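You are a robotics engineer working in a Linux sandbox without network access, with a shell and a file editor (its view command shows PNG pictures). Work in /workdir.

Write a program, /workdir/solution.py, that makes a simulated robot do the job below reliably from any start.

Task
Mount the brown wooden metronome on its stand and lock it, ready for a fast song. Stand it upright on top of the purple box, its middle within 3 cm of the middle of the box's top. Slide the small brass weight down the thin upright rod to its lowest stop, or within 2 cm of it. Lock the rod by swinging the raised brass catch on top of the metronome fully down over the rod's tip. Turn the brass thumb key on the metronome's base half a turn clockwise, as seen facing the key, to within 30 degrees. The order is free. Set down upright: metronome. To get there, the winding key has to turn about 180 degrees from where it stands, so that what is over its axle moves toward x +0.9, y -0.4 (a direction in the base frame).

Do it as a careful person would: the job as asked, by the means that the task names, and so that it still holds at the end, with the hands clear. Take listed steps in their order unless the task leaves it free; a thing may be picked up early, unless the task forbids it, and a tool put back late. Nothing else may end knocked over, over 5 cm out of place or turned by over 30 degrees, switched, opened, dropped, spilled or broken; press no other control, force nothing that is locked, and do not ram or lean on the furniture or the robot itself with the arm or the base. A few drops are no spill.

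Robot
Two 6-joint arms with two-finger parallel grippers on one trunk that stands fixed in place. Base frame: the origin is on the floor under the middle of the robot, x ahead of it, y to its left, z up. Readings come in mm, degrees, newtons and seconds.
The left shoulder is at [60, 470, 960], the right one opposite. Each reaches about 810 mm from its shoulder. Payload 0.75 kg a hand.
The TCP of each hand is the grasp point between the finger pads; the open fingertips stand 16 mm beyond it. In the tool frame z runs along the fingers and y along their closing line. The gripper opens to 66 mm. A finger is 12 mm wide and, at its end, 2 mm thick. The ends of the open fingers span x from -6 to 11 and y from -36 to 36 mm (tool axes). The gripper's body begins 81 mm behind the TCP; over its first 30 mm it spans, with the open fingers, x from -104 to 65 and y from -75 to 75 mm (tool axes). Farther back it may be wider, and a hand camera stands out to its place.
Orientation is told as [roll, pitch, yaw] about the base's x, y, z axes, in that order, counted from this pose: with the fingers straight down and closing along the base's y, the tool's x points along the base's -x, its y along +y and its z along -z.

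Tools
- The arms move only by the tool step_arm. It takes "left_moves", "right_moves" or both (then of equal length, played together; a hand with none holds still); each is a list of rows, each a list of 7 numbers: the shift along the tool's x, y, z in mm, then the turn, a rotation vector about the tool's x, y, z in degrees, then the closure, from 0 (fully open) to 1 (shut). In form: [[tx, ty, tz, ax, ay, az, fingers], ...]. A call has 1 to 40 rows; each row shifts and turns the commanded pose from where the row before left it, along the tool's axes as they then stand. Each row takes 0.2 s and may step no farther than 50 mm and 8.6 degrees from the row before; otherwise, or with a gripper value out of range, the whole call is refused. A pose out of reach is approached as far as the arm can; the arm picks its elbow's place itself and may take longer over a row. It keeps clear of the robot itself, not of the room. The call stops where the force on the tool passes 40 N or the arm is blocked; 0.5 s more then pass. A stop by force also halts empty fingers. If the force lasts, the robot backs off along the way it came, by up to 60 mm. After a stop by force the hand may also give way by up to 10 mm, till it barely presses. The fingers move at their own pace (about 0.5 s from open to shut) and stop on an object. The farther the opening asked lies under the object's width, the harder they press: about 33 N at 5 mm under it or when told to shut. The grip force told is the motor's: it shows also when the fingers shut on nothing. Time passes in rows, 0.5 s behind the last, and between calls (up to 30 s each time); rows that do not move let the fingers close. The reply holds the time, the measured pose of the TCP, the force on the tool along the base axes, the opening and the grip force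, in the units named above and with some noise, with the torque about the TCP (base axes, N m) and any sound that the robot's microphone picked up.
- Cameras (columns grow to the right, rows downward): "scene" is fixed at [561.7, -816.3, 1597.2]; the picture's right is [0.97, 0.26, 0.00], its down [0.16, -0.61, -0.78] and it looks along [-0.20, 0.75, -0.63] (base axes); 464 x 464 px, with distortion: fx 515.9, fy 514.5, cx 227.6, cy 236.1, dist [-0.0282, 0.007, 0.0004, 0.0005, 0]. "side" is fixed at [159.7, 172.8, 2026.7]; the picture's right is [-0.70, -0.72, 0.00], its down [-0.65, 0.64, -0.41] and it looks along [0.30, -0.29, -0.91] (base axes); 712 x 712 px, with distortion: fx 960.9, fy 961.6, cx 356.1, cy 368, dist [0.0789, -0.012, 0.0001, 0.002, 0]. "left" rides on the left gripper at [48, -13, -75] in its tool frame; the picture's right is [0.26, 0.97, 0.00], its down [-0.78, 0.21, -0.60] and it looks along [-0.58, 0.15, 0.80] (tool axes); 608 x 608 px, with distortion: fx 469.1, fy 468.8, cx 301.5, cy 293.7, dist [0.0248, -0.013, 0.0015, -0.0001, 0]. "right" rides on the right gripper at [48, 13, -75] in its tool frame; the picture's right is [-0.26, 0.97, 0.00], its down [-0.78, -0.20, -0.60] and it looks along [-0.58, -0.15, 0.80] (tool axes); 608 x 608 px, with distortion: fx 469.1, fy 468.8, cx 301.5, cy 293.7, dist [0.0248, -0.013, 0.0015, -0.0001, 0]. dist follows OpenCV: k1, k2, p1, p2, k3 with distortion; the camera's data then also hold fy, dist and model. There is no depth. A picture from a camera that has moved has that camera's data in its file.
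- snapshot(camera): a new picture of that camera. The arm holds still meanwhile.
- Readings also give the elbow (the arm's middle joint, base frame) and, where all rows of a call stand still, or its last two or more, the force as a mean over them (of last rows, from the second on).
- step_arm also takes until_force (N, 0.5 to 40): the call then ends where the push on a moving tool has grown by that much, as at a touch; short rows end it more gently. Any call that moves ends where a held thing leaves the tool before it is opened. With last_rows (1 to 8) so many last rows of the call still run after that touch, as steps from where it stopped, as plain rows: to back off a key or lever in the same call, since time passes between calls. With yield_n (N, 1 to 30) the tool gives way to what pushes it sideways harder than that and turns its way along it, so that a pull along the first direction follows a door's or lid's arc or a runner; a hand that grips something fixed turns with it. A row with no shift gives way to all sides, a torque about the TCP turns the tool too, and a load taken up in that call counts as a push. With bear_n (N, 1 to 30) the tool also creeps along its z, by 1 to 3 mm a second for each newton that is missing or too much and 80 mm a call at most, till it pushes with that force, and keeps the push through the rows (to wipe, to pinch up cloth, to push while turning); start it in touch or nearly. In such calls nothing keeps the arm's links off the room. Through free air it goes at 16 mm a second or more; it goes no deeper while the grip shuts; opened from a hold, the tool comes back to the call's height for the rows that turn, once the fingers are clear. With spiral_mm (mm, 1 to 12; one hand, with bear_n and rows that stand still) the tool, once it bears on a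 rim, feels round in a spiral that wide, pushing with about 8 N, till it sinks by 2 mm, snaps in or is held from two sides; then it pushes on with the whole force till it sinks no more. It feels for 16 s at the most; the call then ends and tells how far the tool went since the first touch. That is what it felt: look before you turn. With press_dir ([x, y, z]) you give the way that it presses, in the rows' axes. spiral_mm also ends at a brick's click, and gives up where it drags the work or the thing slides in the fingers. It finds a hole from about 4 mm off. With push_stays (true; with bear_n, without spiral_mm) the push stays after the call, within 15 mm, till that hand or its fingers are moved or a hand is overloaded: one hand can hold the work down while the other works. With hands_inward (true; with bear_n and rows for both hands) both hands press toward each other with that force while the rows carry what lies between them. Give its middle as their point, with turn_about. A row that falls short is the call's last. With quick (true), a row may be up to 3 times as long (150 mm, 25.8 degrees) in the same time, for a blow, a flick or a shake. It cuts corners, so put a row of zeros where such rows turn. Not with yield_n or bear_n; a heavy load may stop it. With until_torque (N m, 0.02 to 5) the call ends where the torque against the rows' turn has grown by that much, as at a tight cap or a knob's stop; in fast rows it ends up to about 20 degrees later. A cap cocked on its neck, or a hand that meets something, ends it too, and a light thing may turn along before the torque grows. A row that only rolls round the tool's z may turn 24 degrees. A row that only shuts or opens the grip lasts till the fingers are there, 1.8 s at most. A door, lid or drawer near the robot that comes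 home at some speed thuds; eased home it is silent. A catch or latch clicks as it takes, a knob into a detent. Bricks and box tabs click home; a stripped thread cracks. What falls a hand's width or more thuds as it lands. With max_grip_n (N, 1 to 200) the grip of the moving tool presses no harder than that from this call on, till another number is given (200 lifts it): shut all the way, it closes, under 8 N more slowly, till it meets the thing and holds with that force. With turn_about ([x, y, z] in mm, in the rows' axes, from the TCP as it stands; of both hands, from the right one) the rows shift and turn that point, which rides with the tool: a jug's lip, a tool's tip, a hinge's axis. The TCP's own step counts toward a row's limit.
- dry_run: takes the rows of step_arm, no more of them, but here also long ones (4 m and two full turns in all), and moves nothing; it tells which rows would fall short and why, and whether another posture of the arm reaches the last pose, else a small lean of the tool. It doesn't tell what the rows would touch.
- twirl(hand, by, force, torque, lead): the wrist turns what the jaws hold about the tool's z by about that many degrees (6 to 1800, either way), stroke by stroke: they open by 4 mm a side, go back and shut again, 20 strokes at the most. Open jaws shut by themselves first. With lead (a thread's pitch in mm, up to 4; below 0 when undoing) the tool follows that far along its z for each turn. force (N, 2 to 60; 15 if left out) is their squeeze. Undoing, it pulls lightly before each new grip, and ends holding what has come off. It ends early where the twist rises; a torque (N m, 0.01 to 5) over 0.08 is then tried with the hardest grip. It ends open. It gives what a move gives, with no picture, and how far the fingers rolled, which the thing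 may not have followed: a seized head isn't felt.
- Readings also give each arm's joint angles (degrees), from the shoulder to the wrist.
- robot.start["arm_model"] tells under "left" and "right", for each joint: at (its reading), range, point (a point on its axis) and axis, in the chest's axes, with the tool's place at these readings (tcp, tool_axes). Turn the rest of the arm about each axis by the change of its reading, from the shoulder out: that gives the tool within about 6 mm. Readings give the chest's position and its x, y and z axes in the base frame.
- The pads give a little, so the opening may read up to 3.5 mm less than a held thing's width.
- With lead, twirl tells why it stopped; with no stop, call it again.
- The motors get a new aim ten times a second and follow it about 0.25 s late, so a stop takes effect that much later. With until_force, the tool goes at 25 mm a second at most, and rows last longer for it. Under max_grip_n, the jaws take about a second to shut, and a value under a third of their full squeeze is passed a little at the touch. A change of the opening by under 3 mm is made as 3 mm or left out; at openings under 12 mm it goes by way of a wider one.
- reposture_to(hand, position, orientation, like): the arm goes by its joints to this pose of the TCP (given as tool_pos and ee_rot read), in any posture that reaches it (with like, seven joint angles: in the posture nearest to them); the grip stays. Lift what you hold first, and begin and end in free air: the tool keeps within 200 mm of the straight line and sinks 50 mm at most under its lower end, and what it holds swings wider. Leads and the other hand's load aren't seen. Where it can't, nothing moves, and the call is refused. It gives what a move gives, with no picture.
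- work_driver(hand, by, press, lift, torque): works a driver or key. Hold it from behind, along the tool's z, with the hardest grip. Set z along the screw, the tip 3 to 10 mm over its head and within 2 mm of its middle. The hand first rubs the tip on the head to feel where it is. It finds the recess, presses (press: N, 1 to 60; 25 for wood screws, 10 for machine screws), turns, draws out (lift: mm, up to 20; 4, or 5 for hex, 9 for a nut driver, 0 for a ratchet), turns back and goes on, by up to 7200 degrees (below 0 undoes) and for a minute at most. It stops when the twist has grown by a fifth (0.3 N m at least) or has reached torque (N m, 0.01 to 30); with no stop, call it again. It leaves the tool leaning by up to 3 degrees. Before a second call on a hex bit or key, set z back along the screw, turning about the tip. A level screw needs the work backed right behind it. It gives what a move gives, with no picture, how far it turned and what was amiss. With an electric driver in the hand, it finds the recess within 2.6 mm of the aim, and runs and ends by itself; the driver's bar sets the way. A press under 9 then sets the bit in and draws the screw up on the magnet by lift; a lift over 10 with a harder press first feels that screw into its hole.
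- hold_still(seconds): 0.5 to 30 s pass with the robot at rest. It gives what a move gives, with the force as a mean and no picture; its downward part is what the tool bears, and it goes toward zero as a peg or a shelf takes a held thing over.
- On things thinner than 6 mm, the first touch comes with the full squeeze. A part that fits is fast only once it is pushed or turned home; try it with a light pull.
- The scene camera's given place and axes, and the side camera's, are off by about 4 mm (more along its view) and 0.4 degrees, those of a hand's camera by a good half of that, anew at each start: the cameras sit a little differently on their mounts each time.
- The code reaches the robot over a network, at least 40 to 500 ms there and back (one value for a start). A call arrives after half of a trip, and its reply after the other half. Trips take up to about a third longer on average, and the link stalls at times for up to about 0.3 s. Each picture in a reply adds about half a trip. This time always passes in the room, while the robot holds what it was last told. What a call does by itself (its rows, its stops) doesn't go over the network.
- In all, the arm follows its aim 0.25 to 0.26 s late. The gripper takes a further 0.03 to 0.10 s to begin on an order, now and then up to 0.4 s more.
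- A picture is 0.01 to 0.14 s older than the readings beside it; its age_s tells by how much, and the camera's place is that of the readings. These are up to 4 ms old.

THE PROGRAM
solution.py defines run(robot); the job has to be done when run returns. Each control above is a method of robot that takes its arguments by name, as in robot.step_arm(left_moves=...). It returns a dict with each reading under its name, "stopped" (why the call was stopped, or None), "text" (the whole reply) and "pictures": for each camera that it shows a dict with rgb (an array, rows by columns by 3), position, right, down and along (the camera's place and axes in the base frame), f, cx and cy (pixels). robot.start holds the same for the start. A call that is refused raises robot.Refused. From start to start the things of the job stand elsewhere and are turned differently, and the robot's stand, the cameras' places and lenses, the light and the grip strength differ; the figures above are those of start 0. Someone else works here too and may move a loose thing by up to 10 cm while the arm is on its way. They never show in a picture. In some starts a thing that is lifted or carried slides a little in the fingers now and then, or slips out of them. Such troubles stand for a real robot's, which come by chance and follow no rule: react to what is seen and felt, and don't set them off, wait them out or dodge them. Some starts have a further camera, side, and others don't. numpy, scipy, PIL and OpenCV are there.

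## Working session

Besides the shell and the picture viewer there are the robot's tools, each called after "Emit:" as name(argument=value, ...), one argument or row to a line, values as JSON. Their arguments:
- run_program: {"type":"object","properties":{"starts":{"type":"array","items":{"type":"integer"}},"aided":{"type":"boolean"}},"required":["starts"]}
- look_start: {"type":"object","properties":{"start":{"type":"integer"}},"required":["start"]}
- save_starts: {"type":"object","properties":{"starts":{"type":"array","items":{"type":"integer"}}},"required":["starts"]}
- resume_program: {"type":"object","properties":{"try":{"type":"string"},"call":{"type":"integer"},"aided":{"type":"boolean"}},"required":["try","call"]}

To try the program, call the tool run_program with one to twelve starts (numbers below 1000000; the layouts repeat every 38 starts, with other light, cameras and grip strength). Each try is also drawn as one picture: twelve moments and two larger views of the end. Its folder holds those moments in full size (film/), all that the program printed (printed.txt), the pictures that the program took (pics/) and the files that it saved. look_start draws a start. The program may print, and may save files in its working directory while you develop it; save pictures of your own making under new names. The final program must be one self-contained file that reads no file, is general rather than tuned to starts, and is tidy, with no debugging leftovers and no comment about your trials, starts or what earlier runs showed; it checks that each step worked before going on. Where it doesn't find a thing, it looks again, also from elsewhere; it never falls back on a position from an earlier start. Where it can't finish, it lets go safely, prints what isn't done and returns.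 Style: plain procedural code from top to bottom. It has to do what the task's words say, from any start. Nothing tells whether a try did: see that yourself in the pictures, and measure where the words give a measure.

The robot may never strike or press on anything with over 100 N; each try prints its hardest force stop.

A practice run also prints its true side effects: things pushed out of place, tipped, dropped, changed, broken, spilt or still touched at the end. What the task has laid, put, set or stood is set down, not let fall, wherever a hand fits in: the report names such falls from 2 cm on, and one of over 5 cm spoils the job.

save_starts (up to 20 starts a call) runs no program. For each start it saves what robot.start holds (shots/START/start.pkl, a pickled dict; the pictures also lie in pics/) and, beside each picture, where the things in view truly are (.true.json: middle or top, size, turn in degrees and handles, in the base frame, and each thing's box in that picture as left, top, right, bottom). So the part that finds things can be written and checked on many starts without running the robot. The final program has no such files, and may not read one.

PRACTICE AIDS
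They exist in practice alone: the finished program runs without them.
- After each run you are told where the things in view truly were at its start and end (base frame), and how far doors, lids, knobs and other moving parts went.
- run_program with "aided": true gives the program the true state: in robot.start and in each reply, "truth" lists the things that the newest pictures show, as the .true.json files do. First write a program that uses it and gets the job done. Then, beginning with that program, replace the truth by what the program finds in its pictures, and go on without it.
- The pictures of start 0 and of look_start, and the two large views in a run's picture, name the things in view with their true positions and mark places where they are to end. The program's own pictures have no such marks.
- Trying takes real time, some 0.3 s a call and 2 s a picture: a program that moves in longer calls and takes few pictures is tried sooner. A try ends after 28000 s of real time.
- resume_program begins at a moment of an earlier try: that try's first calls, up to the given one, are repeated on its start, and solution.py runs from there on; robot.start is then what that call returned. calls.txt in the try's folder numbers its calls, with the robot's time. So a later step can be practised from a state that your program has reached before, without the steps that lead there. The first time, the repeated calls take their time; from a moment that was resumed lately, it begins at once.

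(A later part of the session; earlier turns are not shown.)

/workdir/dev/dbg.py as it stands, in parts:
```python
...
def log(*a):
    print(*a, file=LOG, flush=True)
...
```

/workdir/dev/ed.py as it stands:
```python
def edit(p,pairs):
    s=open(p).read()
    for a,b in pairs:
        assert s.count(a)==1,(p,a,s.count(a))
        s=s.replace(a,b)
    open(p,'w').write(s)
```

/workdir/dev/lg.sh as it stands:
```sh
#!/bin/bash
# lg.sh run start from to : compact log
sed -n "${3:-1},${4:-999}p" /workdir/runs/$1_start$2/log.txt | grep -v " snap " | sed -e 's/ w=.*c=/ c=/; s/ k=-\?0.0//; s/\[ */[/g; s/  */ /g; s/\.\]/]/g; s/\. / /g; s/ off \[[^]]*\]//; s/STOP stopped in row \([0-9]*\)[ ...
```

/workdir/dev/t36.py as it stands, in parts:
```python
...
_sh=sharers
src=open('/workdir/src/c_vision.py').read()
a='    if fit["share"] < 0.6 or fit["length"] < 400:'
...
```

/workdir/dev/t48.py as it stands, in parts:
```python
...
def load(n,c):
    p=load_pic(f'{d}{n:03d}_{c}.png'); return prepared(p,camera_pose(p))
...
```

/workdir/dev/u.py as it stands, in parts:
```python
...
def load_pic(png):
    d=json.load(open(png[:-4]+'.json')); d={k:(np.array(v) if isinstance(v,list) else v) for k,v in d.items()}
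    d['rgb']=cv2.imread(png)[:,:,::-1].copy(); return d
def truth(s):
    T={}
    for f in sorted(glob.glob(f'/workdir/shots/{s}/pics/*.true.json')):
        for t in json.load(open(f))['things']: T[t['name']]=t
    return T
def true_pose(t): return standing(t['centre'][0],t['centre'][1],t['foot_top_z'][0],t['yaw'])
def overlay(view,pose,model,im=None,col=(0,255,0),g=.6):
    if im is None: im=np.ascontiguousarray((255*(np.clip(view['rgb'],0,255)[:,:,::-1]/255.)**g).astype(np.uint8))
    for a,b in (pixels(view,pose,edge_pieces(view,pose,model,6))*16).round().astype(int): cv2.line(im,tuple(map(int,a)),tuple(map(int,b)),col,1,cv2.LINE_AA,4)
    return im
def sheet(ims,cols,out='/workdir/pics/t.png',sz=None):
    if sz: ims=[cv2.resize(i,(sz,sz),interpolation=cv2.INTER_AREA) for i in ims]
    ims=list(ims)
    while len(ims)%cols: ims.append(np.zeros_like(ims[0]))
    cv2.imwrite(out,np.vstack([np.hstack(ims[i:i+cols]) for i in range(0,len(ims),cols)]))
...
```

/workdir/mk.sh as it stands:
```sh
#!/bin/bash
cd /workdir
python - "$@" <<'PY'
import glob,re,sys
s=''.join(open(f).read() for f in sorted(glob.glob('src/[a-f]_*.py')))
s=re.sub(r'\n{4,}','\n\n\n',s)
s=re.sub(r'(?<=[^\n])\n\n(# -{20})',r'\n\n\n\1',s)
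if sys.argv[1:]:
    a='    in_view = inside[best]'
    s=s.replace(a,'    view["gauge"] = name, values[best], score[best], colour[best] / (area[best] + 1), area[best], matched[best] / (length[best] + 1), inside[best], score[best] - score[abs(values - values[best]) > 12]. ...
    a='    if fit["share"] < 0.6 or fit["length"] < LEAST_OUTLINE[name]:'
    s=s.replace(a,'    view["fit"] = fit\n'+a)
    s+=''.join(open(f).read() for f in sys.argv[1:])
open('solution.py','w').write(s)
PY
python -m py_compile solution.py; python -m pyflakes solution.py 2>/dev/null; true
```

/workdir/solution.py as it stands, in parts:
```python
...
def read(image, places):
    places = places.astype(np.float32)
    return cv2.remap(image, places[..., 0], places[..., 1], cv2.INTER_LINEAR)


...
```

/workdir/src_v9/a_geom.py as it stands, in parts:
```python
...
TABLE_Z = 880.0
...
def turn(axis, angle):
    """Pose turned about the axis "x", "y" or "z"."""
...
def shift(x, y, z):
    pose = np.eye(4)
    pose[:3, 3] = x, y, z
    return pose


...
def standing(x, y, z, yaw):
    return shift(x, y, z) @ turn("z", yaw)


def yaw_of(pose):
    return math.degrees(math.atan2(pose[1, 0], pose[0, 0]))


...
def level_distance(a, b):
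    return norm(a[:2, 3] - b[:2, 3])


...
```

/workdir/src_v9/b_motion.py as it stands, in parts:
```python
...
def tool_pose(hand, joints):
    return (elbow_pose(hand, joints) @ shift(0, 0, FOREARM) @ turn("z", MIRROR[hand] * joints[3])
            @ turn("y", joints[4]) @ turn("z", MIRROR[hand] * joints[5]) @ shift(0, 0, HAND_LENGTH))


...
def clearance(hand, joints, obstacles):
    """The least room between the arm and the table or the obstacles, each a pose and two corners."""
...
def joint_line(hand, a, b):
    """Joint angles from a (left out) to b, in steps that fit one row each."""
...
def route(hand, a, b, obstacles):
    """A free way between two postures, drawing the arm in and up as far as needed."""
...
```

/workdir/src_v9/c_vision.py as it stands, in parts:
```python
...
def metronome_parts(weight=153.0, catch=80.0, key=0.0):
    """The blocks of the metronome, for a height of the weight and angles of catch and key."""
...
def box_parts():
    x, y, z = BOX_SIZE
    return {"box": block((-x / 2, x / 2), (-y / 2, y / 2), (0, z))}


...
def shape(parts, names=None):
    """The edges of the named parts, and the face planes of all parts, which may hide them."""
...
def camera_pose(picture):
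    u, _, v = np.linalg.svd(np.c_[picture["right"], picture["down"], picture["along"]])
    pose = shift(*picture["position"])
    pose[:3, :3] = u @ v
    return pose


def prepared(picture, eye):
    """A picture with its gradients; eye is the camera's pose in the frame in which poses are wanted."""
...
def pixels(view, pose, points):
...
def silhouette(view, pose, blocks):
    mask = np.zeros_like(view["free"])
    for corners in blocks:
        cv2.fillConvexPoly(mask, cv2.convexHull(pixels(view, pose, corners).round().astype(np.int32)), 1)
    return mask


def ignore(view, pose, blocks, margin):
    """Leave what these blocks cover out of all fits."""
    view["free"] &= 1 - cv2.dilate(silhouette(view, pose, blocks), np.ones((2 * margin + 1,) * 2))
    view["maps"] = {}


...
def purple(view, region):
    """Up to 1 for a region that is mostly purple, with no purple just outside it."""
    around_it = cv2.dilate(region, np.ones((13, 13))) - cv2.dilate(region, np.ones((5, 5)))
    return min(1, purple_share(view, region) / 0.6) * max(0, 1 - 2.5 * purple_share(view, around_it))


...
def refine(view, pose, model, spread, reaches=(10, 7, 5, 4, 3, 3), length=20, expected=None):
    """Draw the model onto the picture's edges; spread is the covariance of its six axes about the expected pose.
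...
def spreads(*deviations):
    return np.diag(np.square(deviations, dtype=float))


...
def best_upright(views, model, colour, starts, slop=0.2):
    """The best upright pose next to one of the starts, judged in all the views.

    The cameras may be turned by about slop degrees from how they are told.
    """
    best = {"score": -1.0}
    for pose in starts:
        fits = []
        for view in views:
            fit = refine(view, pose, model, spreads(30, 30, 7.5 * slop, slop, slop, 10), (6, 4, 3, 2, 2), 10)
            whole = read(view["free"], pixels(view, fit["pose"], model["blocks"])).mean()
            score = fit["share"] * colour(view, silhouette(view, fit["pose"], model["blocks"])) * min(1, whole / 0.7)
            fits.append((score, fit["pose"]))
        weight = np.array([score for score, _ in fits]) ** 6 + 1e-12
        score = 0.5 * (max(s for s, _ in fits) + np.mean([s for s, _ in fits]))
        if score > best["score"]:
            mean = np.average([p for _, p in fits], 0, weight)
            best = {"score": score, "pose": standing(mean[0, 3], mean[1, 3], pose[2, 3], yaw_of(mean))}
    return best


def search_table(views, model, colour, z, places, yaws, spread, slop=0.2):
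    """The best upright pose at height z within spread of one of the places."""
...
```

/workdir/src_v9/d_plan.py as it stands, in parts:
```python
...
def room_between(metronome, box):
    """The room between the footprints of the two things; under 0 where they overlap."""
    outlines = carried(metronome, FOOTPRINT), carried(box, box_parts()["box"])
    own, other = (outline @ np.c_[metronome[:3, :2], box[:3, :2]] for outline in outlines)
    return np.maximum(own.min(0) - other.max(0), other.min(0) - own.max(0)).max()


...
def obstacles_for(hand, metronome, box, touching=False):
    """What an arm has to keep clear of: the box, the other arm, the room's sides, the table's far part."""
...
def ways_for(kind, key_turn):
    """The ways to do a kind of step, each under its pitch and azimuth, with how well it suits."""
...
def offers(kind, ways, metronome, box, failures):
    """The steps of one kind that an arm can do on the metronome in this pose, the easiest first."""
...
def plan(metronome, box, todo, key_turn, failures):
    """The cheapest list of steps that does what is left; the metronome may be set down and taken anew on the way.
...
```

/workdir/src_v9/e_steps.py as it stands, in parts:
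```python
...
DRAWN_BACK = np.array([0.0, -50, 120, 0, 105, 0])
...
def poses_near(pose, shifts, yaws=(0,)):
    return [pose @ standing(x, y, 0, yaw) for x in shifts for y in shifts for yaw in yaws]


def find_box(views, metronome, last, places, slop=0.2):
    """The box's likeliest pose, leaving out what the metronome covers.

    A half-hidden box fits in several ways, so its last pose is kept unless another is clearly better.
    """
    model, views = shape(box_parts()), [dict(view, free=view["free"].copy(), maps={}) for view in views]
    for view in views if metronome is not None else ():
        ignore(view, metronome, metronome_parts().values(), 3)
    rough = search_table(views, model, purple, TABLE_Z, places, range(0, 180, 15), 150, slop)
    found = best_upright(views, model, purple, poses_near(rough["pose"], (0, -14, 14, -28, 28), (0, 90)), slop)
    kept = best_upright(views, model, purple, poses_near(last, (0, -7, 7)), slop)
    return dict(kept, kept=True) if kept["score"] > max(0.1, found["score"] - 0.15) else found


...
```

```bash
cd /workdir && ./mk.sh; md5sum solution.py; W=185 dev/lg.sh 056 300 22 72; cd dev; cat > t62.py <<'EOF'
exec(open('u.py').read())
np.set_printoptions(suppress=True, linewidth=200, precision=1)
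for f in sorted(glob.glob('/workdir/runs/0[2-9]*/moves.pkl')):
    try: M=pickle.load(open(f,'rb'))
    except Exception as e: continue
    for i,m in enumerate(M):
        if m.get('stopped') and 'left the tool' not in m['stopped']:
            t=m['truth']; print(f.split('/')[3],m['n'],m['who'][1:-1],m['load'],np.array(m['force']),m['read'],t and np.array(t['centre'],int))
EOF
python t62.py | cut -c1-190 | tail -40
```

```text
7f6cf0dc4f23a9c32688cd3a89233cc5  solution.py
sight #17 0.81/1450 change [-0 0.6 -0.4 0.2 -0 -0.3] at [385 -116 880 -118]
 #18 r 6r f=[4 12 2] gap=66.0 z=1080 q=[83 -18 119 -52 63 82] | M [384 -115 993] y-116 t0 B [431 95] c=-0.0 p=-0.0 
PLAN carry:r20@0->box[432 94]-43(0.6) weight:r30@0(1.0) key:r0@0(1.0) | M [384 -115 993] y-116 t0 B [431 95] c=-0.0 p=-0.0
 #19 r 8r f=[0 -21 -1] gap=66.0 z=1026 q=[88 36 69 -64 107 113] | M [384 -115 993] y-116 t0 B [431 95] c=-0.0 p=-0.0 
sight #20 0.90/1839 change [1.9 -1.6 3.5 0.6 0.7 0.5] at [385 -115 880 -117]
 #21 r 8r f=[2 23 -2] gap=66.0 z=1053 q=[80 29 76 -68 100 110] | M [384 -115 993] y-116 t0 B [431 95] c=-0.0 p=-0.0 
sight #22 0.86/1951 change [1.3 0.7 1.2 0 0.1 0.3] at [385 -115 880 -117]
compare #24 scB0.90k siB0.95k scM0.77 siM0.87 err [2 -0] [1 -0] cams [-7 -8 2 0]
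 #25 r 5r f=[4 23 0] gap=66.0 z=1076 q=[76 25 78 -69 96 107] | M [384 -115 993] y-116 t0 B [431 95] c=-0.0 p=-0.0 
 #26 r 2r f=[1 7 -6] gap=66.0 z=1078 q=[76 25 78 -69 96 106] | M [384 -115 993] y-116 t0 B [431 95] c=-0.0 p=-0.0 
 #27 r 5r f=[6 21 0] gap=66.0 z=1076 q=[72 24 79 -70 93 106] | M [384 -115 993] y-116 t0 B [431 95] c=-0.0 p=-0.0 
 #28 r 2r f=[4 17 0] gap=47.3 z=1076 q=[72 24 79 -70 92 106] | M [384 -115 993] y-116 t0 B [431 95] c=-0.0 p=-0.1 
 #29 r 5r f=[1 1 -14] gap=47.3 z=1104 q=[72 23 76 -70 94 101] | M [384 -116 1020] y-116 t0 B [431 95] c=-0.0 p=-0.1 
held True slide 0 mark -109 zerr 1.4 room 85
 #30 r 3r f=[3 11 -9] gap=47.3 z=1118 q=[73 22 75 -71 88 97] | M [388 -93 1034] y-109 t0 B [431 95] c=-0.0 p=-0.1 
held True slide 0 mark -109 zerr 1.4 room 60
 #31 r 19r f=[-12 -23 -12] gap=47.3 z=1162 q=[61 26 60 -28 28 29] | M [431 95 1079] y-42 t1 B [431 95] c=-0.0 p=0.0 
held True slide 0 mark -109 zerr 3.2 room -98
compare #33 MOVED scB0.72! siB0.13k! scB0.72 scM0.77 siB0.13k! siM0.35! err [-34 35] [2 -1] cams [-7 -8 2 0]
 #34 r 5r f=[-9 -27 -13] gap=47.3 z=1163 q=[67 30 53 -34 33 36] | M [394 129 1079] y-42 t1 B [431 95] c=-0.0 p=0.1 
held True slide 0 mark -109 zerr 3.4 room -85
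 #35 r 8r f=[-8 -25 -13] gap=47.3 z=1148 q=[67 30 55 -36 32 37] | M [394 127 1064] y-42 t2 B [431 95] c=-0.0 p=0.1 STOP4 force
 #36 r 6r f=[-9 -20 -12] gap=47.3 z=1143 q=[67 29 57 -37 31 39] | M [394 127 1059] y-42 t2 B [431 95] c=-0.0 p=0.1 STOP4 force
 #37 r 5r f=[-6 -15 -9] gap=47.3 z=1142 q=[67 29 58 -39 30 41] | M [395 131 1058] y-42 t0 B [431 95] c=-0.0 p=0.1 STOP4 force
 #38 r 5r f=[-3 -10 -6] gap=47.3 z=1142 q=[67 29 59 -41 28 43] | M [395 130 1058] y-42 t1 B [431 95] c=-0.0 p=0.1 STOP4 force
 #39 r 4r f=[3 8 1] gap=47.3 z=1142 q=[67 29 60 -42 27 45] | M [395 132 1058] y-42 t1 B [431 95] c=-0.0 p=0.1 
 #40 r 5r f=[5 22 8] gap=47.3 z=1140 q=[67 29 60 -43 26 45] | M [394 132 1057] y-41 t0 B [431 95] c=-0.0 p=0.1 
 #41 r 2r f=[-5 -16 -8] gap=47.3 z=1141 q=[67 29 60 -44 26 45] | M [394 132 1058] y-41 t0 B [431 95] c=-0.0 p=0.1 
set_down True dz 2.5
 #42 r 2r f=[-3 -12 -6] gap=66.0 z=1141 q=[67 29 60 -44 26 45] | M [394 132 1057] y-41 t0 B [431 95] c=-0.0 p=0.1 
 #43 r 17r f=[7 18 1] gap=66.0 z=1117 q=[74 3 103 -83 23 90] | M [394 132 1057] y-41 t0 B [431 95] c=-0.0 p=0.1 
 #44 r 2r f=[7 16 1] gap=66.0 z=1117 q=[74 3 103 -83 23 90] | M [394 132 1057] y-41 t0 B [431 95] c=-0.0 p=0.1 
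sight #45 0.90/1451 change [-2.2 -6.1 1.2 0.1 -0.1 1.3] at [396 134 945 -41]
compare #47 scB0.21! siB0.84 scM0.79 siM0.89 err [-2 4] [1 2] cams [-7 -8 3 -1]
 #49 r 31r f=[7 0 7] gap=66.0 z=1105 q=[1 -50 120 -2 105 0] | M [394 132 1057] y-41 t0 B [431 95] c=-0.0 p=0.1 
SURVEY 0.2 metronome 0.87 [395 131 945] -41 box 0.65 [436 96 880] -137 up [0 0 1] | M [394 132 1057] y-41 t0 B [431 95] c=-0.0 p=0.1
compare #51 scB0.15k! siB0.84k scM0.80 siM0.89 err [0 2] [1 2] cams [-7 -8 3 -1]
PLAN carry:l40@-90->box[431 97]-41(0.7) weight:r30@0(1.0) key:r0@0(1.0) | M [394 132 1057] y-41 t0 B [431 95] c=-0.0 p=0.1
 #52 l 10r f=[-1 1 8] gap=66.0 z=1135 q=[48 -38 123 -8 46 10] | M [394 132 1057] y-41 t0 B [431 95] c=-0.0 p=0.1 
029_start227 47 ['deliver', 'bring', 'glide'] 5.0 [-22.3 -11.2 -13.1] [ 29.8  26.9  54.6  38.5  40.4 -44.1] [ 578  -57 1085]
031_start230 35 ['set_down', 'press', 'glide'] 5.0 [-7.7  8.7 -2.3] [ 46.   45.1  42.9 100.2 -24.6 -97. ] [ 632  -19 1058]
031_start230 36 ['set_down', 'press', 'glide'] 5.0 [-13.3  15.9  -2.5] [ 46.2  44.8  43.6  99.2 -24.5 -96. ] [ 631  -20 1058]
031_start230 37 ['set_down', 'press', 'glide'] 5.0 [-17.8  20.8  -3.5] [ 46.3  44.1  45.5  94.4 -24.6 -91.2] [ 629  -20 1058]
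031_start233 63 ['set_down', 'press', 'glide'] 5.0 [-16.7 -19.6 -10. ] [ 49.1  34.9  53.5 -69.1  33.5  73.7] [ 608  -27 1062]
031_start233 64 ['set_down', 'press', 'glide'] 5.0 [-11.7 -15.6  -6.1] [ 49.1  34.9  54.4 -71.2  33.   75.9] [ 609  -26 1058]
031_start233 65 ['set_down', 'press', 'glide'] 5.0 [-11.7 -14.6  -6.6] [ 49.2  34.8  55.2 -73.5  32.5  78.3] [ 610  -25 1058]
039_start253 47 ['press', 'glide', 'glide'] 5.0 [-23.   20.4 -17.7] [ 40.9  30.6  47.2 -24.7  37.1  27.4] [ 603   46 1069]
039_start253 48 ['press', 'glide', 'glide'] 5.0 [-11.8  10.9  -9.5] [ 40.9  30.3  48.6 -25.6  35.8  28.2] [ 604   45 1066]
039_start253 49 ['press', 'glide', 'glide'] 5.0 [-6.   6.1 -5.1] [ 40.9  30.2  49.8 -26.9  34.4  29.5] [ 606   45 1062]
039_start253 50 ['press', 'glide', 'glide'] 5.0 [-21.1  20.3 -13.9] [ 40.7  29.5  52.2 -27.7  32.4  30.6] [ 608   44 1058]
039_start253 51 ['press', 'glide', 'glide'] 5.0 [-9.3  9.5 -7.5] [ 41.   28.9  52.5 -29.1  31.8  31.8] [ 607   43 1065]
045_start148 43 ['set_down', 'press', 'glide'] 5.0 [ -8.9 -22.9 -12.3] [ 65.8  30.1  53.7 -49.9  40.6  53.7] [ 434   91 1070]
045_start148 44 ['set_down', 'press', 'glide'] 5.0 [ -6.3 -15.4  -9.1] [ 65.8  30.   54.5 -51.4  39.8  55.2] [ 436   92 1070]
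045_start148 45 ['set_down', 'press', 'glide'] 5.0 [ -3.6 -12.   -6.5] [ 65.8  29.9  55.2 -52.2  39.   55.9] [ 436   92 1069]
045_start148 46 ['set_down', 'press', 'glide'] 5.0 [ -4.8 -11.6  -8.2] [ 65.8  29.7  56.1 -52.9  38.3  56.6] [ 436   93 1066]
045_start256 42 ['set_down', 'press', 'glide'] 5.0 [-10.3   4.   -2.9] [ 24.7  38.1  55.4 -80.8 -24.3  84.9] [ 686   75 1058]
045_start256 43 ['set_down', 'press', 'glide'] 5.0 [-7.3  4.  -0.8] [ 24.6  37.8  56.6 -76.  -24.5  79.8] [ 687   76 1058]
045_start256 44 ['set_down', 'press', 'glide'] 5.0 [-8.7  4.5 -2.5] [ 24.6  37.1  58.3 -71.3 -24.6  75. ] [ 686   77 1058]
056_start300 35 ['set_down', 'press', 'glide'] 5.0 [ -8.3 -24.8 -13.2] [ 66.9  29.4  55.5 -35.8  32.   37.4] [ 394  127 1064]
056_start300 36 ['set_down', 'press', 'glide'] 5.0 [ -8.6 -19.9 -11.6] [ 66.9  29.3  56.8 -37.   30.8  39. ] [ 394  127 1059]
056_start300 37 ['set_down', 'press', 'glide'] 5.0 [ -5.6 -14.6  -8.8] [ 67.   29.3  57.6 -39.   29.5  40.9] [ 395  131 1058]
056_start300 38 ['set_down', 'press', 'glide'] 5.0 [ -3.2 -10.3  -5.9] [ 67.   28.5  59.4 -40.9  28.1  43.4] [ 395  130 1058]
```

```bash
cd /workdir/dev && grep -c MOVED /workdir/runs/0[34]*/log.txt /workdir/runs/05*/log.txt | grep -v ":0"; cat > t63.py <<'EOF'
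exec(open('u.py').read())
np.set_printoptions(suppress=True, linewidth=200, precision=1)
def load_boxes(pattern):
    out=[]
    for d in sorted(glob.glob('/workdir/runs/'+pattern)):
        if not os.path.exists(d+'/boxes.pkl'): continue
        snaps=[(int(l.split()[0][1:]),l.split()[-1]) for l in open(d+'/log.txt') if ' snap ' in l]
        files=sorted(f for f in glob.glob(d+'/pics/*.png') if not os.path.basename(f).startswith('000'))
        if len(files)!=len(snaps): print('skip',d); continue
        for r in pickle.load(open(d+'/boxes.pkl','rb')):
            fs=[f for (n,c),f in zip(snaps,files) if n<=r['n'] and c in('scene','side')]
            r['files']=fs[-len(r['free']):]; r['run']=os.path.basename(d); out.append(r)
    return out
def views_of(r):
    vs=[]
    for f,free in zip(r['files'],r['free']):
        p=load_pic(f); v=prepared(p,camera_pose(p)); v['free']=np.unpackbits(free)[:v['free'].size].reshape(v['free'].shape); vs.append(v)
    return vs
if __name__=='__main__':
    r=[r for r in load_boxes('056_start300') if r['n']==33][0]; T=true_pose(r['truth']['pedal box']); ims=[]
    model=shape(box_parts())
    for v,off in zip(views_of(r),((-7,-8),(2,0))):
        last=shift(*off,0)@T
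        f=find_box([v],r['metronome'],last,[T[:2,3]]); print(f['score'],f['pose'][:2,3],yaw_of(f['pose']),f.get('kept'))
        ignore(v,r['metronome'],metronome_parts().values(),3)
        for p in (last,f['pose']):
            fit=refine(v,p,model,spreads(30,30,1.5,.2,.2,10),(6,4,3,2,2),10); sil=silhouette(v,fit['pose'],model['blocks'])
            print('   ',fit['pose'][:2,3],round(fit['share'],2),round(fit['length']),round(purple(v,sil),2),read(v['free'],pixels(v,fit['pose'],model['blocks'])).mean(),(sil&v['free']).sum(),sil.sum())
        c=pixels(v,T,(0,0,30)).astype(int); k=70 if len(v['free'])<500 else 110
        a=overlay(v,last,model); a=overlay(v,f['pose'],model,a,(0,0,255)); raw=(255*(v['rgb'][:,:,::-1].clip(0,255)/255)**.6).astype(np.uint8)
        a[v['free']==0]//=2
        ims+=[cv2.resize(i[c[1]-k:c[1]+k,c[0]-k:c[0]+k],(450,450),interpolation=cv2.INTER_CUBIC) for i in (raw,a)]
    sheet(ims,2)
EOF
python t63.py
```

```text
/workdir/runs/031_start224/log.txt:1
/workdir/runs/031_start227/log.txt:1
/workdir/runs/031_start232/log.txt:1
/workdir/runs/031_start233/log.txt:1
/workdir/runs/031_start234/log.txt:1
/workdir/runs/031_start33/log.txt:1
/workdir/runs/031_start77777/log.txt:1
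/workdir/runs/039_start255/log.txt:1
/workdir/runs/045_start145/log.txt:1
/workdir/runs/045_start148/log.txt:1
/workdir/runs/045_start224/log.txt:1
/workdir/runs/045_start230/log.txt:1
/workdir/runs/045_start255/log.txt:1
/workdir/runs/045_start256/log.txt:1
/workdir/runs/045_start271/log.txt:1
/workdir/runs/047_start143/log.txt:1
/workdir/runs/047_start144/log.txt:1
/workdir/runs/047_start145/log.txt:1
/workdir/runs/047_start224/log.txt:1
/workdir/runs/047_start227/log.txt:1
/workdir/runs/047_start230/log.txt:1
/workdir/runs/047_start253/log.txt:1
/workdir/runs/056_start300/log.txt:1
0.7175299447379535 [391.9 123.7] -137.3211114333057 None
    [425.2  87.8] 0.84 70 1.0 0.375 1206 2677
    [391.8 123.7] 0.8 56 1.0 0.625 1361 2914
0.13654659919458584 [427.7  89.8] 42.544162967653506 True
    [434.1  95.9] 0.87 27 0.43 0.25 234 11512
    [427.3  89.7] 0.6 14 0.61 0.25 150 11518
```

View /workdir/pics/t.png

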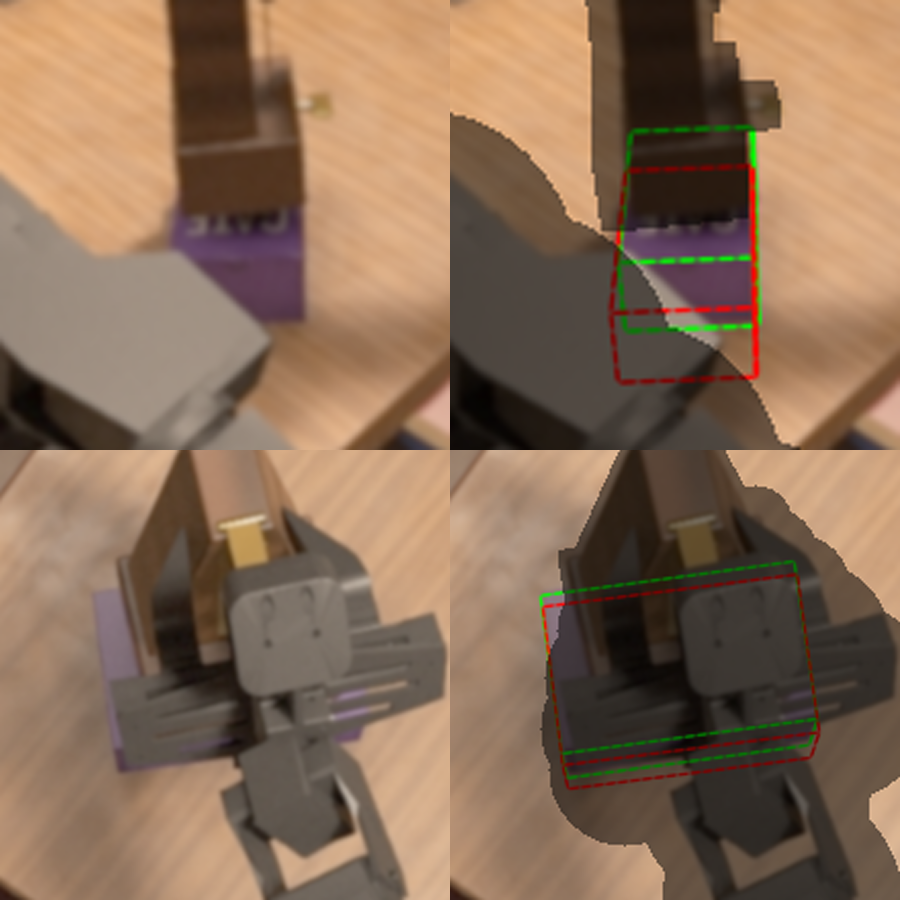

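```bash
cd /workdir && nproc && python - <<'EOF'
exec(open('dev/ed.py').read())
edit('src/c_vision.py',[
('''    The cameras may be turned by about slop degrees from how they are told.
''','''    Its score counts hidden corners against it; its evidence is the length of outline that the pictures bear out.
    The cameras may be turned by about slop degrees from how they are told.
'''),
('''        fits = []
        for view in views:''','''        fits, evidence = [], 0
        for view in views:'''),
('''            score = fit["share"] * colour(view, silhouette(view, fit["pose"], model["blocks"])) * min(1, whole / 0.7)
            fits.append((score, fit["pose"]))
''','''            likeness = fit["share"] * colour(view, silhouette(view, fit["pose"], model["blocks"]))
            fits.append((likeness * min(1, whole / 0.7), fit["pose"]))
            evidence += likeness * fit["length"]
'''),
('''            best = {"score": score, "pose": standing(mean[0, 3], mean[1, 3], pose[2, 3], yaw_of(mean))}''',
'''            best = {"score": score, "evidence": evidence,
                    "pose": standing(mean[0, 3], mean[1, 3], pose[2, 3], yaw_of(mean))}''')])
EOF
cd dev; cat > t64.py <<'EOF'
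__name__='x'; exec(open('t63.py').read()); __name__='__main__'
import multiprocessing as mp
cv2.setNumThreads(1)
R=[r for r in load_boxes('0[2-9]*') if 'pedal box' in r['truth']]
model=shape(box_parts())
def work(i):
    r=R[i]; T=true_pose(r['truth']['pedal box']); rng=np.random.default_rng(i); out=[]
    for f,v in zip(r['files'],views_of(r)):
        ignore(v,r['metronome'],metronome_parts().values(),3); vs=[v]
        rough=search_table(vs,model,purple,TABLE_Z,[T[:2,3]],range(0,180,15),150)
        found=best_upright(vs,model,purple,poses_near(rough['pose'],(0,-14,14,-28,28),(0,90)))
        bias=(-2,-8,0) if 'scene' in f else (0,0,0)
        lasts=[shift(*bias)@T]
        for k in range(2):
            a=rng.uniform(0,6.283); d=rng.uniform(35,100); lasts.append(shift(d*math.cos(a),d*math.sin(a),0)@lasts[0]@turn('z',rng.uniform(-15,15)*k))
        keeps=[best_upright(vs,model,purple,poses_near(l,(0,-7,7))) for l in lasts]
        out.append(dict(run=r['run'],n=r['n'],cam='scene' if 'scene' in f else 'side',T=lasts[0],found=found,keeps=keeps,room=room_between(r['metronome'],T),z=r['metronome'][2,3]))
    return out
print(len(R),flush=True); t=time.time()
R=[r for r in R if room_between(r['metronome'],true_pose(r['truth']['pedal box']))<0]+[r for r in R if room_between(r['metronome'],true_pose(r['truth']['pedal box']))>=0][::3]
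print(len(R),flush=True)
with mp.Pool(os.cpu_count()) as p: O=[o for x in p.imap_unordered(work,range(len(R))) for o in x]
pickle.dump(O,open('keeps.pkl','wb')); print(len(O),time.time()-t)
EOF
OMP_NUM_THREADS=1 OPENBLAS_NUM_THREADS=1 timeout 570 python t64.py
```

```text
2
skip /workdir/runs/037_start244
skip /workdir/runs/038_start244
skip /workdir/runs/040_start258
skip /workdir/runs/041_start258
skip /workdir/runs/042_start255
519
274
400 191.50265979766846
```

```bash
cd /workdir/dev; cat > t65.py <<'EOF'
exec(open('u.py').read())
O=pickle.load(open('keeps.pkl','rb'))
rules={'old':lambda k,f:k['score']>max(.1,f['score']-.15)}
for c in (1.2,1.0,.9,.8,.6): rules[f'ev{c}']=lambda k,f,c=c:k['score']>.1 and (k['score']>f['score']-.15 or k['evidence']>c*f['evidence'])
for name,rule in rules.items():
    bad=[o for o in O if not rule(o['keeps'][0],o['found']) and level_distance(o['found']['pose'],o['T'])>20]
    strong=[o for o in bad if o['found']['score']>.5]
    good=[o for o in O if level_distance(o['found']['pose'],o['T'])<20 and o['found']['score']>.62]
    missed=[(o,k) for o in good for k in o['keeps'][1:] if rule(k,o['found']) and level_distance(k['pose'],o['T'])>20]
    print(name,'false',len(bad),'strong',len(strong),'missed moves',len(missed),'of',2*len(good))
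    if name in('old','ev0.8'):
        for o in strong: print('   F',o['run'],o['n'],o['cam'],round(level_distance(o['found']['pose'],o['T'])),'found %.2f/%.0f'%(o['found']['score'],o['found']['evidence']),'kept %.2f/%.0f'%(o['keeps'][0]['score'],o['keeps'][0]['evidence']),round(o['room']))
        for o,k in missed: print('   M',o['run'],o['n'],o['cam'],round(level_distance(k['pose'],o['T'])),'found %.2f/%.0f'%(o['found']['score'],o['found']['evidence']),'kept %.2f/%.0f'%(k['score'],k['evidence']),round(o['room']))
EOF
python t65.py
```

```text
old false 23 strong 11 missed moves 1 of 584
   F 025_start212 54 side 40 found 0.52/41 kept 0.34/40 -118
   F 031_start33 5 scene 21 found 0.90/246 kept 0.52/94 -3
   F 031_start33 9 scene 21 found 0.90/245 kept 0.52/95 -2
   F 031_start33 26 scene 21 found 0.91/249 kept 0.53/98 -4
   F 031_start33 29 scene 21 found 0.91/248 kept 0.52/94 -3
   F 031_start33 34 scene 21 found 0.90/245 kept 0.55/97 -4
   F 045_start256 52 scene 24 found 0.61/70 kept 0.45/64 -124
   F 047_start143 93 scene 24 found 0.71/38 kept 0.53/72 -111
   F 056_start300 33 scene 52 found 0.72/45 kept 0.52/50 -98
   F 029_start231 1 scene 22 found 0.86/239 kept 0.56/95 13
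   F 029_start231 29 scene 22 found 0.86/247 kept 0.58/104 20
   M 025_start203 106 scene 31 found 0.76/101 kept 0.61/58 -108
ev1.2 false 22 strong 10 missed moves 1 of 584
ev1.0 false 20 strong 9 missed moves 1 of 584
ev0.9 false 16 strong 7 missed moves 1 of 584
ev0.8 false 16 strong 7 missed moves 1 of 584
   F 031_start33 5 scene 21 found 0.90/246 kept 0.52/94 -3
   F 031_start33 9 scene 21 found 0.90/245 kept 0.52/95 -2
   F 031_start33 26 scene 21 found 0.91/249 kept 0.53/98 -4
   F 031_start33 29 scene 21 found 0.91/248 kept 0.52/94 -3
   F 031_start33 34 scene 21 found 0.90/245 kept 0.55/97 -4
   F 029_start231 1 scene 22 found 0.86/239 kept 0.56/95 13
   F 029_start231 29 scene 22 found 0.86/247 kept 0.58/104 20
   M 025_start203 106 scene 31 found 0.76/101 kept 0.61/58 -108
ev0.6 false 16 strong 7 missed moves 2 of 584
```

```bash
cd /workdir && python - <<'EOF'
exec(open('dev/ed.py').read())
edit('src/e_steps.py',[
('''    return dict(kept, kept=True) if kept["score"] > max(0.1, found["score"] - 0.15) else found
''','''    as_good = kept["score"] > found["score"] - 0.15 or kept["evidence"] > 0.8 * found["evidence"]
    return dict(kept, kept=True) if as_good and kept["score"] > 0.1 else found
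''')])
EOF
./mk.sh dev/dbg.py
```

```text
(no output)
```

Emit:
run_program(
  starts=[300,303,306],
  aided=true,
)

```text
start 300: the program ran to its end; ended at 156 s after 71 calls; force stops 0; side effects: none; picture: runs/057_start300/film.png
truly, at the start (base frame, mm): metronome middle [384.0, -115.0, 993.0], turned -116.0 degrees; pedal box middle [431.0, 95.0, 912.0], turned 43.0 degrees; metronome weight middle [359.0, -103.0, 1033.0], slid to 45.0 (shut 0.0, open 90.0); metronome catch middle [369.0, -108.0, 1119.0], turned to 80.0 degrees (shut 0.0, open 80.0); winding key middle [317.0, -110.0, 910.0], turned to -0.0 degrees (shut 0.0, open 360.0); metronome pendulum middle [360.0, -103.0, 1018.0], turned to 0.0 degrees (shut -28.0, open 28.0)
truly, at the end (base frame, mm): metronome middle [428.0, 101.0, 1057.0], turned -41.0 degrees; pedal box middle [431.0, 95.0, 912.0], turned 43.0 degrees; metronome weight middle [410.0, 80.0, 1053.0], slid to -0.0 (shut 0.0, open 90.0); metronome catch middle [410.0, 81.0, 1164.0], turned to -0.0 degrees (shut 0.0, open 80.0); winding key middle [405.0, 38.0, 975.0], turned to 180.0 degrees (shut 0.0, open 360.0)
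truly, parts that move: metronome weight slides from 0 (shut) to 90 (open) mm: 45 at the start, -0 to 45 on the way, -0 at the end; metronome catch turns from 0 (shut) to 80 (open) degrees: 80 at the start, -0 to 80 on the way, -0 at the end; winding key turns from 0 (shut) to 360 (open) degrees: -0 at the start, -0.2 to 180 on the way, 180 at the end; metronome pendulum turns from -28 (shut) to 28 (open) degrees: 0 at the start, -0.3 to 0.4 on the way, 0.4 at the end
Done.

start 303: the program ran to its end; ended at 179 s after 78 calls; force stops 0; side effects: none; picture: runs/057_start303/film.png
truly, at the start (base frame, mm): metronome middle [372.0, -130.0, 993.0], turned 164.0 degrees; pedal box middle [587.0, -52.0, 912.0], turned 138.0 degrees; metronome weight middle [380.0, -103.0, 1033.0], slid to 45.0 (shut 0.0, open 90.0); metronome catch middle [377.0, -114.0, 1119.0], turned to 80.0 degrees (shut 0.0, open 80.0); winding key middle [365.0, -63.0, 910.0], turned to -0.0 degrees (shut 0.0, open 360.0); metronome pendulum middle [380.0, -104.0, 1018.0], turned to 0.0 degrees (shut -28.0, open 28.0)
truly, at the end (base frame, mm): metronome middle [589.0, -52.0, 1057.0], turned -121.0 degrees; pedal box middle [587.0, -52.0, 912.0], turned 138.0 degrees; metronome weight middle [564.0, -37.0, 1053.0], slid to -0.0 (shut 0.0, open 90.0); metronome catch middle [565.0, -38.0, 1164.0], turned to -0.0 degrees (shut 0.0, open 80.0); winding key middle [522.0, -41.0, 975.0], turned to 179.9 degrees (shut 0.0, open 360.0)
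truly, parts that move: metronome weight slides from 0 (shut) to 90 (open) mm: 45 at the start, -0 to 45 on the way, -0 at the end; metronome catch turns from 0 (shut) to 80 (open) degrees: 80 at the start, -0 to 80 on the way, -0 at the end; winding key turns from 0 (shut) to 360 (open) degrees: -0 at the start, -0.1 to 179.9 on the way, 179.9 at the end; metronome pendulum turns from -28 (shut) to 28 (open) degrees: 0 at the start, -0.4 to 0.4 on the way, 0.4 at the end
The catch step did not work; looking again.
Done.

start 306: the program ran to its end; ended at 324 s after 117 calls; force stops 0; side effects: none; picture: runs/057_start306/film.png
truly, at the start (base frame, mm): metronome middle [459.0, 6.0, 993.0], turned -99.0 degrees; pedal box middle [625.0, -15.0, 912.0], turned 19.0 degrees; metronome weight middle [431.0, 10.0, 1033.0], slid to 45.0 (shut 0.0, open 90.0); metronome catch middle [443.0, 9.0, 1119.0], turned to 80.0 degrees (shut 0.0, open 80.0); winding key middle [394.0, -9.0, 910.0], turned to -0.0 degrees (shut 0.0, open 360.0)
truly, at the end (base frame, mm): metronome middle [625.0, -7.0, 1057.0], turned -69.0 degrees; pedal box middle [625.0, -15.0, 912.0], turned 19.0 degrees; metronome weight middle [599.0, -17.0, 1053.0], slid to -0.0 (shut 0.0, open 90.0); metronome catch middle [600.0, -17.0, 1164.0], turned to -0.0 degrees (shut 0.0, open 80.0); winding key middle [576.0, -52.0, 975.0], turned to 178.3 degrees (shut 0.0, open 360.0)
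truly, parts that move: metronome weight slides from 0 (shut) to 90 (open) mm: 45 at the start, -0 to 45 on the way, -0 at the end; metronome catch turns from 0 (shut) to 80 (open) degrees: 80 at the start, -0 to 80 on the way, -0 at the end; winding key turns from 0 (shut) to 360 (open) degrees: -0 at the start, -0.3 to 178.3 on the way, 178.3 at the end; metronome pendulum turns from -28 (shut) to 28 (open) degrees: 0 at the start, -0.2 to 0.4 on the way, 0.4 at the end
The metronome slipped from the hand.
The carry step did not work; looking again.
Done.
```

```bash
cd /workdir && ./mk.sh; W=170 dev/lg.sh 057 303 3 34; echo; W=170 dev/lg.sh 057 306 1 200 | grep -n "PLAN\|held\|set_down\|STOP\|thud\|compare\|FAILED" | cut -c1-170; cd dev; python - <<'EOF'
exec(open('u.py').read())
sheet([cv2.imread(f) for f in sorted(glob.glob('/workdir/runs/057_start303/fit_*.jpg'))[:3]],3,sz=500)
EOF
```

```text
SURVEY 0.2 metronome 0.83 [371 -125 880] 165 box 0.91 [582 -46 880] 138 up [0 0 1] | M [372 -130 993] y164 t0 B [587 -52] c=80.0 p=0.0
compare #6 scB0.94k siB0.81k scM0.83 siM0.84 err [-1 6] [1 6] cams [-5 -1 2 0]
PLAN catch:r40@135(0.8) | M [372 -130 993] y164 t0 B [587 -52] c=80.0 p=0.0
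SURVEY 0.2 metronome 0.83 [371 -125 880] 165 box 0.91 [583 -46 880] 138 up [0 0 1] | M [372 -130 993] y164 t0 B [587 -52] c=80.0 p=0.0
compare #8 scB0.94k siB0.81k scM0.83 siM0.83 err [-1 7] [1 6] cams [-5 -1 2 0]
PLAN catch:r40@-180(0.8) | M [372 -130 993] y164 t0 B [587 -52] c=80.0 p=0.0
 #9 r 17r f=[2 -1 8] gap=66.0 z=1079 q=[7 -24 124 50 67 -83] | M [372 -130 993] y164 t0 B [587 -52] c=80.0 p=0.0 
sight #10 0.91/1002 change [2.3 1 2.8 0.4 2.8 1 ] at [372 -124 880 165]
 #11 r 7r f=[-10 -6 -6] gap=66.0 z=1125 q=[20 -20 112 44 61 -70] | M [372 -130 993] y164 t0 B [587 -52] c=80.0 p=0.0 
sight #12 0.89/806 moved change [0.6 6.8 -4.3 0 -0.4 0.3] at [370 -131 880 164]
gauge catch 76.0 true 80.0 [76 0.79 0.66 3033 0.84 1 0.23]
 #13 r 2r f=[11 6 5] gap=66.0 z=1121 q=[19 -21 113 45 62 -71] | M [372 -130 993] y164 t0 B [587 -52] c=80.0 p=0.0 
sight #14 0.89/811 change [0.1 0.2 -0.5 -0.1 -0.2 0 ] at [370 -131 880 164]
gauge catch 76.0 true 80.0 [76 0.75 0.64 2810 0.82 1 0.17]
 #15 r 2r f=[10 6 3] gap=4.3 z=1121 q=[18 -21 113 45 62 -71] | M [372 -130 993] y164 t0 B [587 -52] c=80.0 p=0.0 
 #16 r 6r f=[-11 -4 -8] gap=4.3 z=1171 q=[23 -17 101 40 66 -60] | M [372 -130 993] y164 t0 B [587 -52] c=80.0 p=0.0 
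 #17 r 8r f=[-10 -8 -9] gap=4.3 z=1173 q=[33 -7 90 35 60 -51] | M [372 -130 993] y164 t0 B [587 -52] c=80.0 p=0.0 
 #18 r 25r f=[-1 0 6] gap=4.3 z=1122 q=[37 -2 96 38 49 -56] | M [372 -130 993] y164 t0 B [587 -52] c=-0.0 p=0.0 heard: click
 #19 r 20r f=[12 4 6] gap=4.3 z=1122 q=[18 -20 112 46 62 -72] | M [372 -130 993] y164 t0 B [587 -52] c=-0.0 p=0.0 
 #20 r 2r f=[11 2 5] gap=66.0 z=1122 q=[18 -20 113 46 62 -72] | M [372 -130 993] y164 t0 B [587 -52] c=-0.0 p=0.0 
sight #21 0.90/751 change [0.2 0.1 -0.4 -0 0.1 0.3] at [370 -131 880 165]
 #22 r 6r f=[11 4 3] gap=66.0 z=1080 q=[5 -25 124 51 68 -87] | M [372 -130 993] y164 t0 B [587 -52] c=-0.0 p=0.0 
PLAN carry:r20@90->box[586 -46]-120(0.6) weight:l10@0(0.9) key:l0@0(1.0) | M [372 -130 993] y164 t0 B [587 -52] c=-0.0 p=0.0
 #23 r 35r f=[2 -15 -2] gap=66.0 z=1027 q=[95 19 97 -63 99 118] | M [372 -130 993] y164 t0 B [587 -52] c=-0.0 p=0.0 

4:compare #6 scB0.94k siB0.85 scM0.86 siM0.87 err [-1 -2] [-0 -2] cams [-8 -7 3 3]
5:PLAN catch:r30@45(0.8) | M [459 6 993] y-99 t0 B [625 -15] c=80.0
20:PLAN carry:l0@0->box[627 -13]-115(0.4) weight:l10@0(0.7) key:l0@0(1.0) | M [459 6 993] y-99 t0 B [625 -15] c=-0.0 p=0.0
26:compare #26 scB0.94k siB0.86k scM0.87 siM0.88 err [2 3] [3 4] cams [-11 -12 1 -1]
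31: #31 l 6r f=[-2 4 -1] gap=0.0 z=1121 q=[65 24 83 80 -59 -67] | M [458 10 993] y-98 t0 B [625 -15] c=-0.0 p=-0.1 STOP5 held
32:held False slide 0 mark -110 zerr 58.6 room 37
38:compare #38 scB0.94k siB0.86k scM0.86 siM0.88 err [2 3] [2 2] cams [-11 -12 1 -1]
39:PLAN carry:l10@0->tab[460 12]-84(0.9) carry:r0@0->box[627 -12]-69(0.7) weight:r10@0(0.9) key:r0@0(1.0) | M [458 10 993] y-98 t0 B [625 -15] c=-0.0 p=-0.1
44:compare #44 scB0.94k siB0.86k scM0.86 siM0.89 err [2 3] [3 3] cams [-11 -13 0 -1]
49:held True slide 0 mark -111 zerr -0.8 room 44
51:held True slide 0 mark -111 zerr -0.3 room 50
52:compare #51 scB0.94k siB0.86k scM0.84 siM0.69 err [2 3] [2 4] cams [-11 -13 0 -1]
56:set_down True dz 0.0
61:compare #60 scB0.94k siB0.86k scM0.85 siM0.90 err [2 3] [3 4] cams [-11 -13 1 -1]
62:PLAN carry:r0@0->box[627 -12]-70(0.6) weight:r10@0(0.9) key:r0@0(1.0) | M [458 6 993] y-84 t0 B [625 -15] c=-0.0 p=-0.2
68:compare #67 scB0.94k siB0.86k scM0.84 siM0.90 err [3 4] [4 5] cams [-12 -14 -0 -2]
76:held True slide 0 mark -114 zerr 1.0 room 52
78:held True slide 2.5 mark -114 zerr 3.4 room -100
79:compare #77 scB0.80k siB0.67k scM0.77 siM0.43! err [3 4] [3 5] cams [-12 -14 -1 -2]
83:set_down True dz 3.1
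88:compare #86 scB0.80k siB0.80k scM0.87 siM0.85 err [4 5] [4 5] cams [-13 -15 -1 -3]
89:PLAN weight:r10@0(0.9) key:r0@0(1.0) | M [624 -16 1057] y-71 t0 B [625 -15] c=-0.0 p=-0.1
106:PLAN key:r0@0(1.0) | M [625 -16 1057] y-71 t0 B [625 -15] c=-0.0 p=-0.1
122:PLAN weight:r10@0(0.7) | M [625 -7 1057] y-69 t0 B [625 -15] c=-0.0 k=178.3 p=0.4
```

View /workdir/pics/t.png

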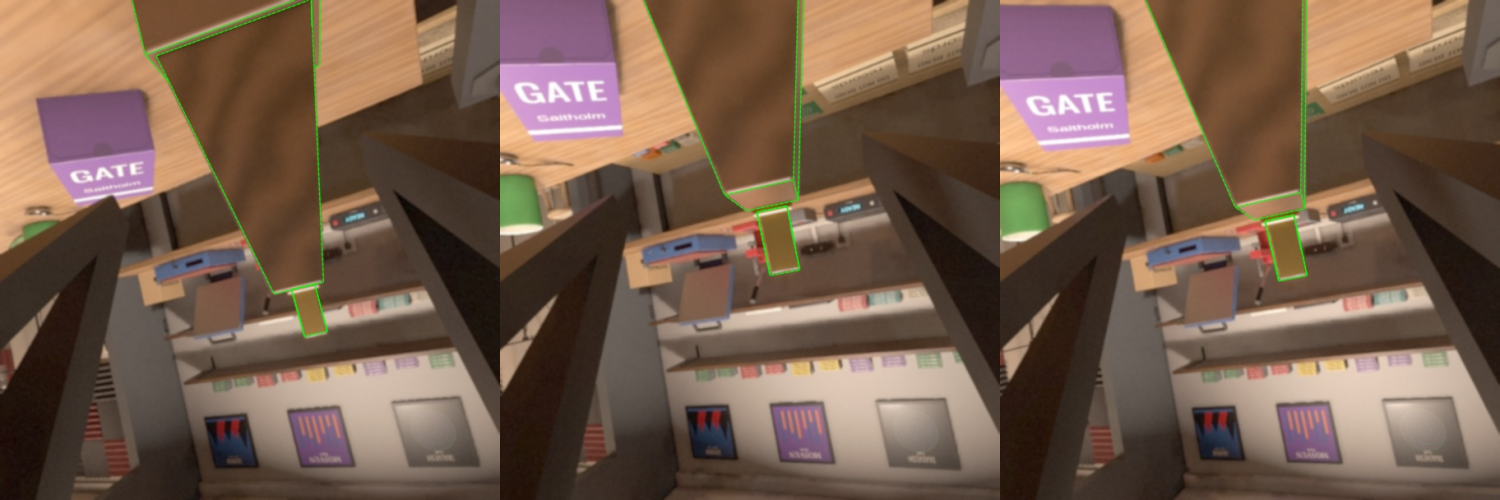

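```bash
cd /workdir/dev; cat > t66.py <<'EOF'
exec(open('u.py').read())
np.set_printoptions(suppress=True, linewidth=200, precision=1)
m,b=standing(371,-124,880,165),standing(586,-46,880,138)
o=offers('catch',ways_for('catch',None),m,b,[])[0]; print(o['name'],o['joints'])
ob=obstacles_for('right',m,b)
print(route('right',DRAWN_BACK,o['joints'],ob) is None, clearance('right',DRAWN_BACK,ob),clearance('right',o['joints'],ob))
for q in joint_line('right',DRAWN_BACK,o['joints']): print(q,[round(clearance('right',q,[x])) for x in ob],tool_pose('right',q)[:3,3])
tot=bad=0
for s in range(38):
    T=truth(s); m,b=true_pose(T['metronome']),true_pose(T['pedal box'])
    todo=['catch','carry','weight','key']; steps=plan(m,b,todo,(0,180),[])+plan(m,b,todo[1:],(0,180),[])
    for st in steps:
        tot+=1
        ob=obstacles_for(st['hand'],m,b)
        if route(st['hand'],DRAWN_BACK,st['joints'],ob) is None: bad+=1; print(s,st['name'],st['joints'],round(clearance(st['hand'],st['joints'],ob)))
        m=st.get('goal',m)
print(bad,tot)
EOF
timeout 560 python t66.py
```

```text
('catch', 'right', 40, 135.0) [ 78.9 -34.1 130.8 -44.9  54.9  66.2]
True 113.0 33.8312463705048
[  5.6 -48.9 120.8  -3.2 101.4   4.7] [198, 198, 198, 118, 198, 198, 198] [ 182.4 -468.9 1097.3]
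[ 11.3 -47.7 121.5  -6.4  97.8   9.5] [192, 192, 192, 115, 192, 192, 192] [ 196.9 -465.3 1093.1]
[ 16.9 -46.6 122.3  -9.6  94.3  14.2] [187, 187, 187, 99, 187, 187, 187] [ 211.5 -458.8 1089.5]
[ 22.5 -45.5 123.1 -12.8  90.7  18.9] [184, 184, 184, 84, 184, 184, 184] [ 225.6 -449.4 1086.5]
[ 28.2 -44.3 123.9 -16.   87.1  23.6] [181, 181, 181, 71, 181, 181, 181] [ 238.7 -436.9 1084. ]
[ 33.8 -43.2 124.6 -19.2  83.5  28.4] [179, 179, 179, 60, 179, 179, 179] [ 250.5 -421.3 1082.2]
[ 39.4 -42.  125.4 -22.4  79.9  33.1] [177, 177, 177, 51, 177, 177, 177] [ 260.3 -402.6 1080.9]
[ 45.1 -40.9 126.2 -25.6  76.3  37.8] [177, 177, 177, 43, 177, 177, 170] [ 267.5 -381.2 1080. ]
[ 50.7 -39.8 126.9 -28.9  72.8  42.5] [177, 177, 177, 37, 177, 177, 155] [ 271.5 -357.1 1079.5]
[ 56.3 -38.6 127.7 -32.1  69.2  47.3] [178, 178, 178, 33, 178, 178, 143] [ 271.8 -330.9 1079.3]
[ 62.  -37.5 128.5 -35.3  65.6  52. ] [179, 179, 179, 31, 179, 169, 122] [ 268.  -303.1 1079.2]
[ 67.6 -36.4 129.3 -38.5  62.   56.7] [180, 180, 180, 30, 180, 156, 102] [ 259.4 -274.4 1079.1]
[ 73.2 -35.2 130.  -41.7  58.4  61.4] [181, 181, 181, 31, 181, 150, 93] [ 246.  -245.5 1078.9]
[ 78.9 -34.1 130.8 -44.9  54.9  66.2] [182, 182, 182, 34, 182, 154, 99] [ 227.3 -217.2 1078.4]
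37 ('catch', 'right', 40, 135.0) [ 79.4 -34.4 131.  -45.4  56.   67.4] 32
1 176
```

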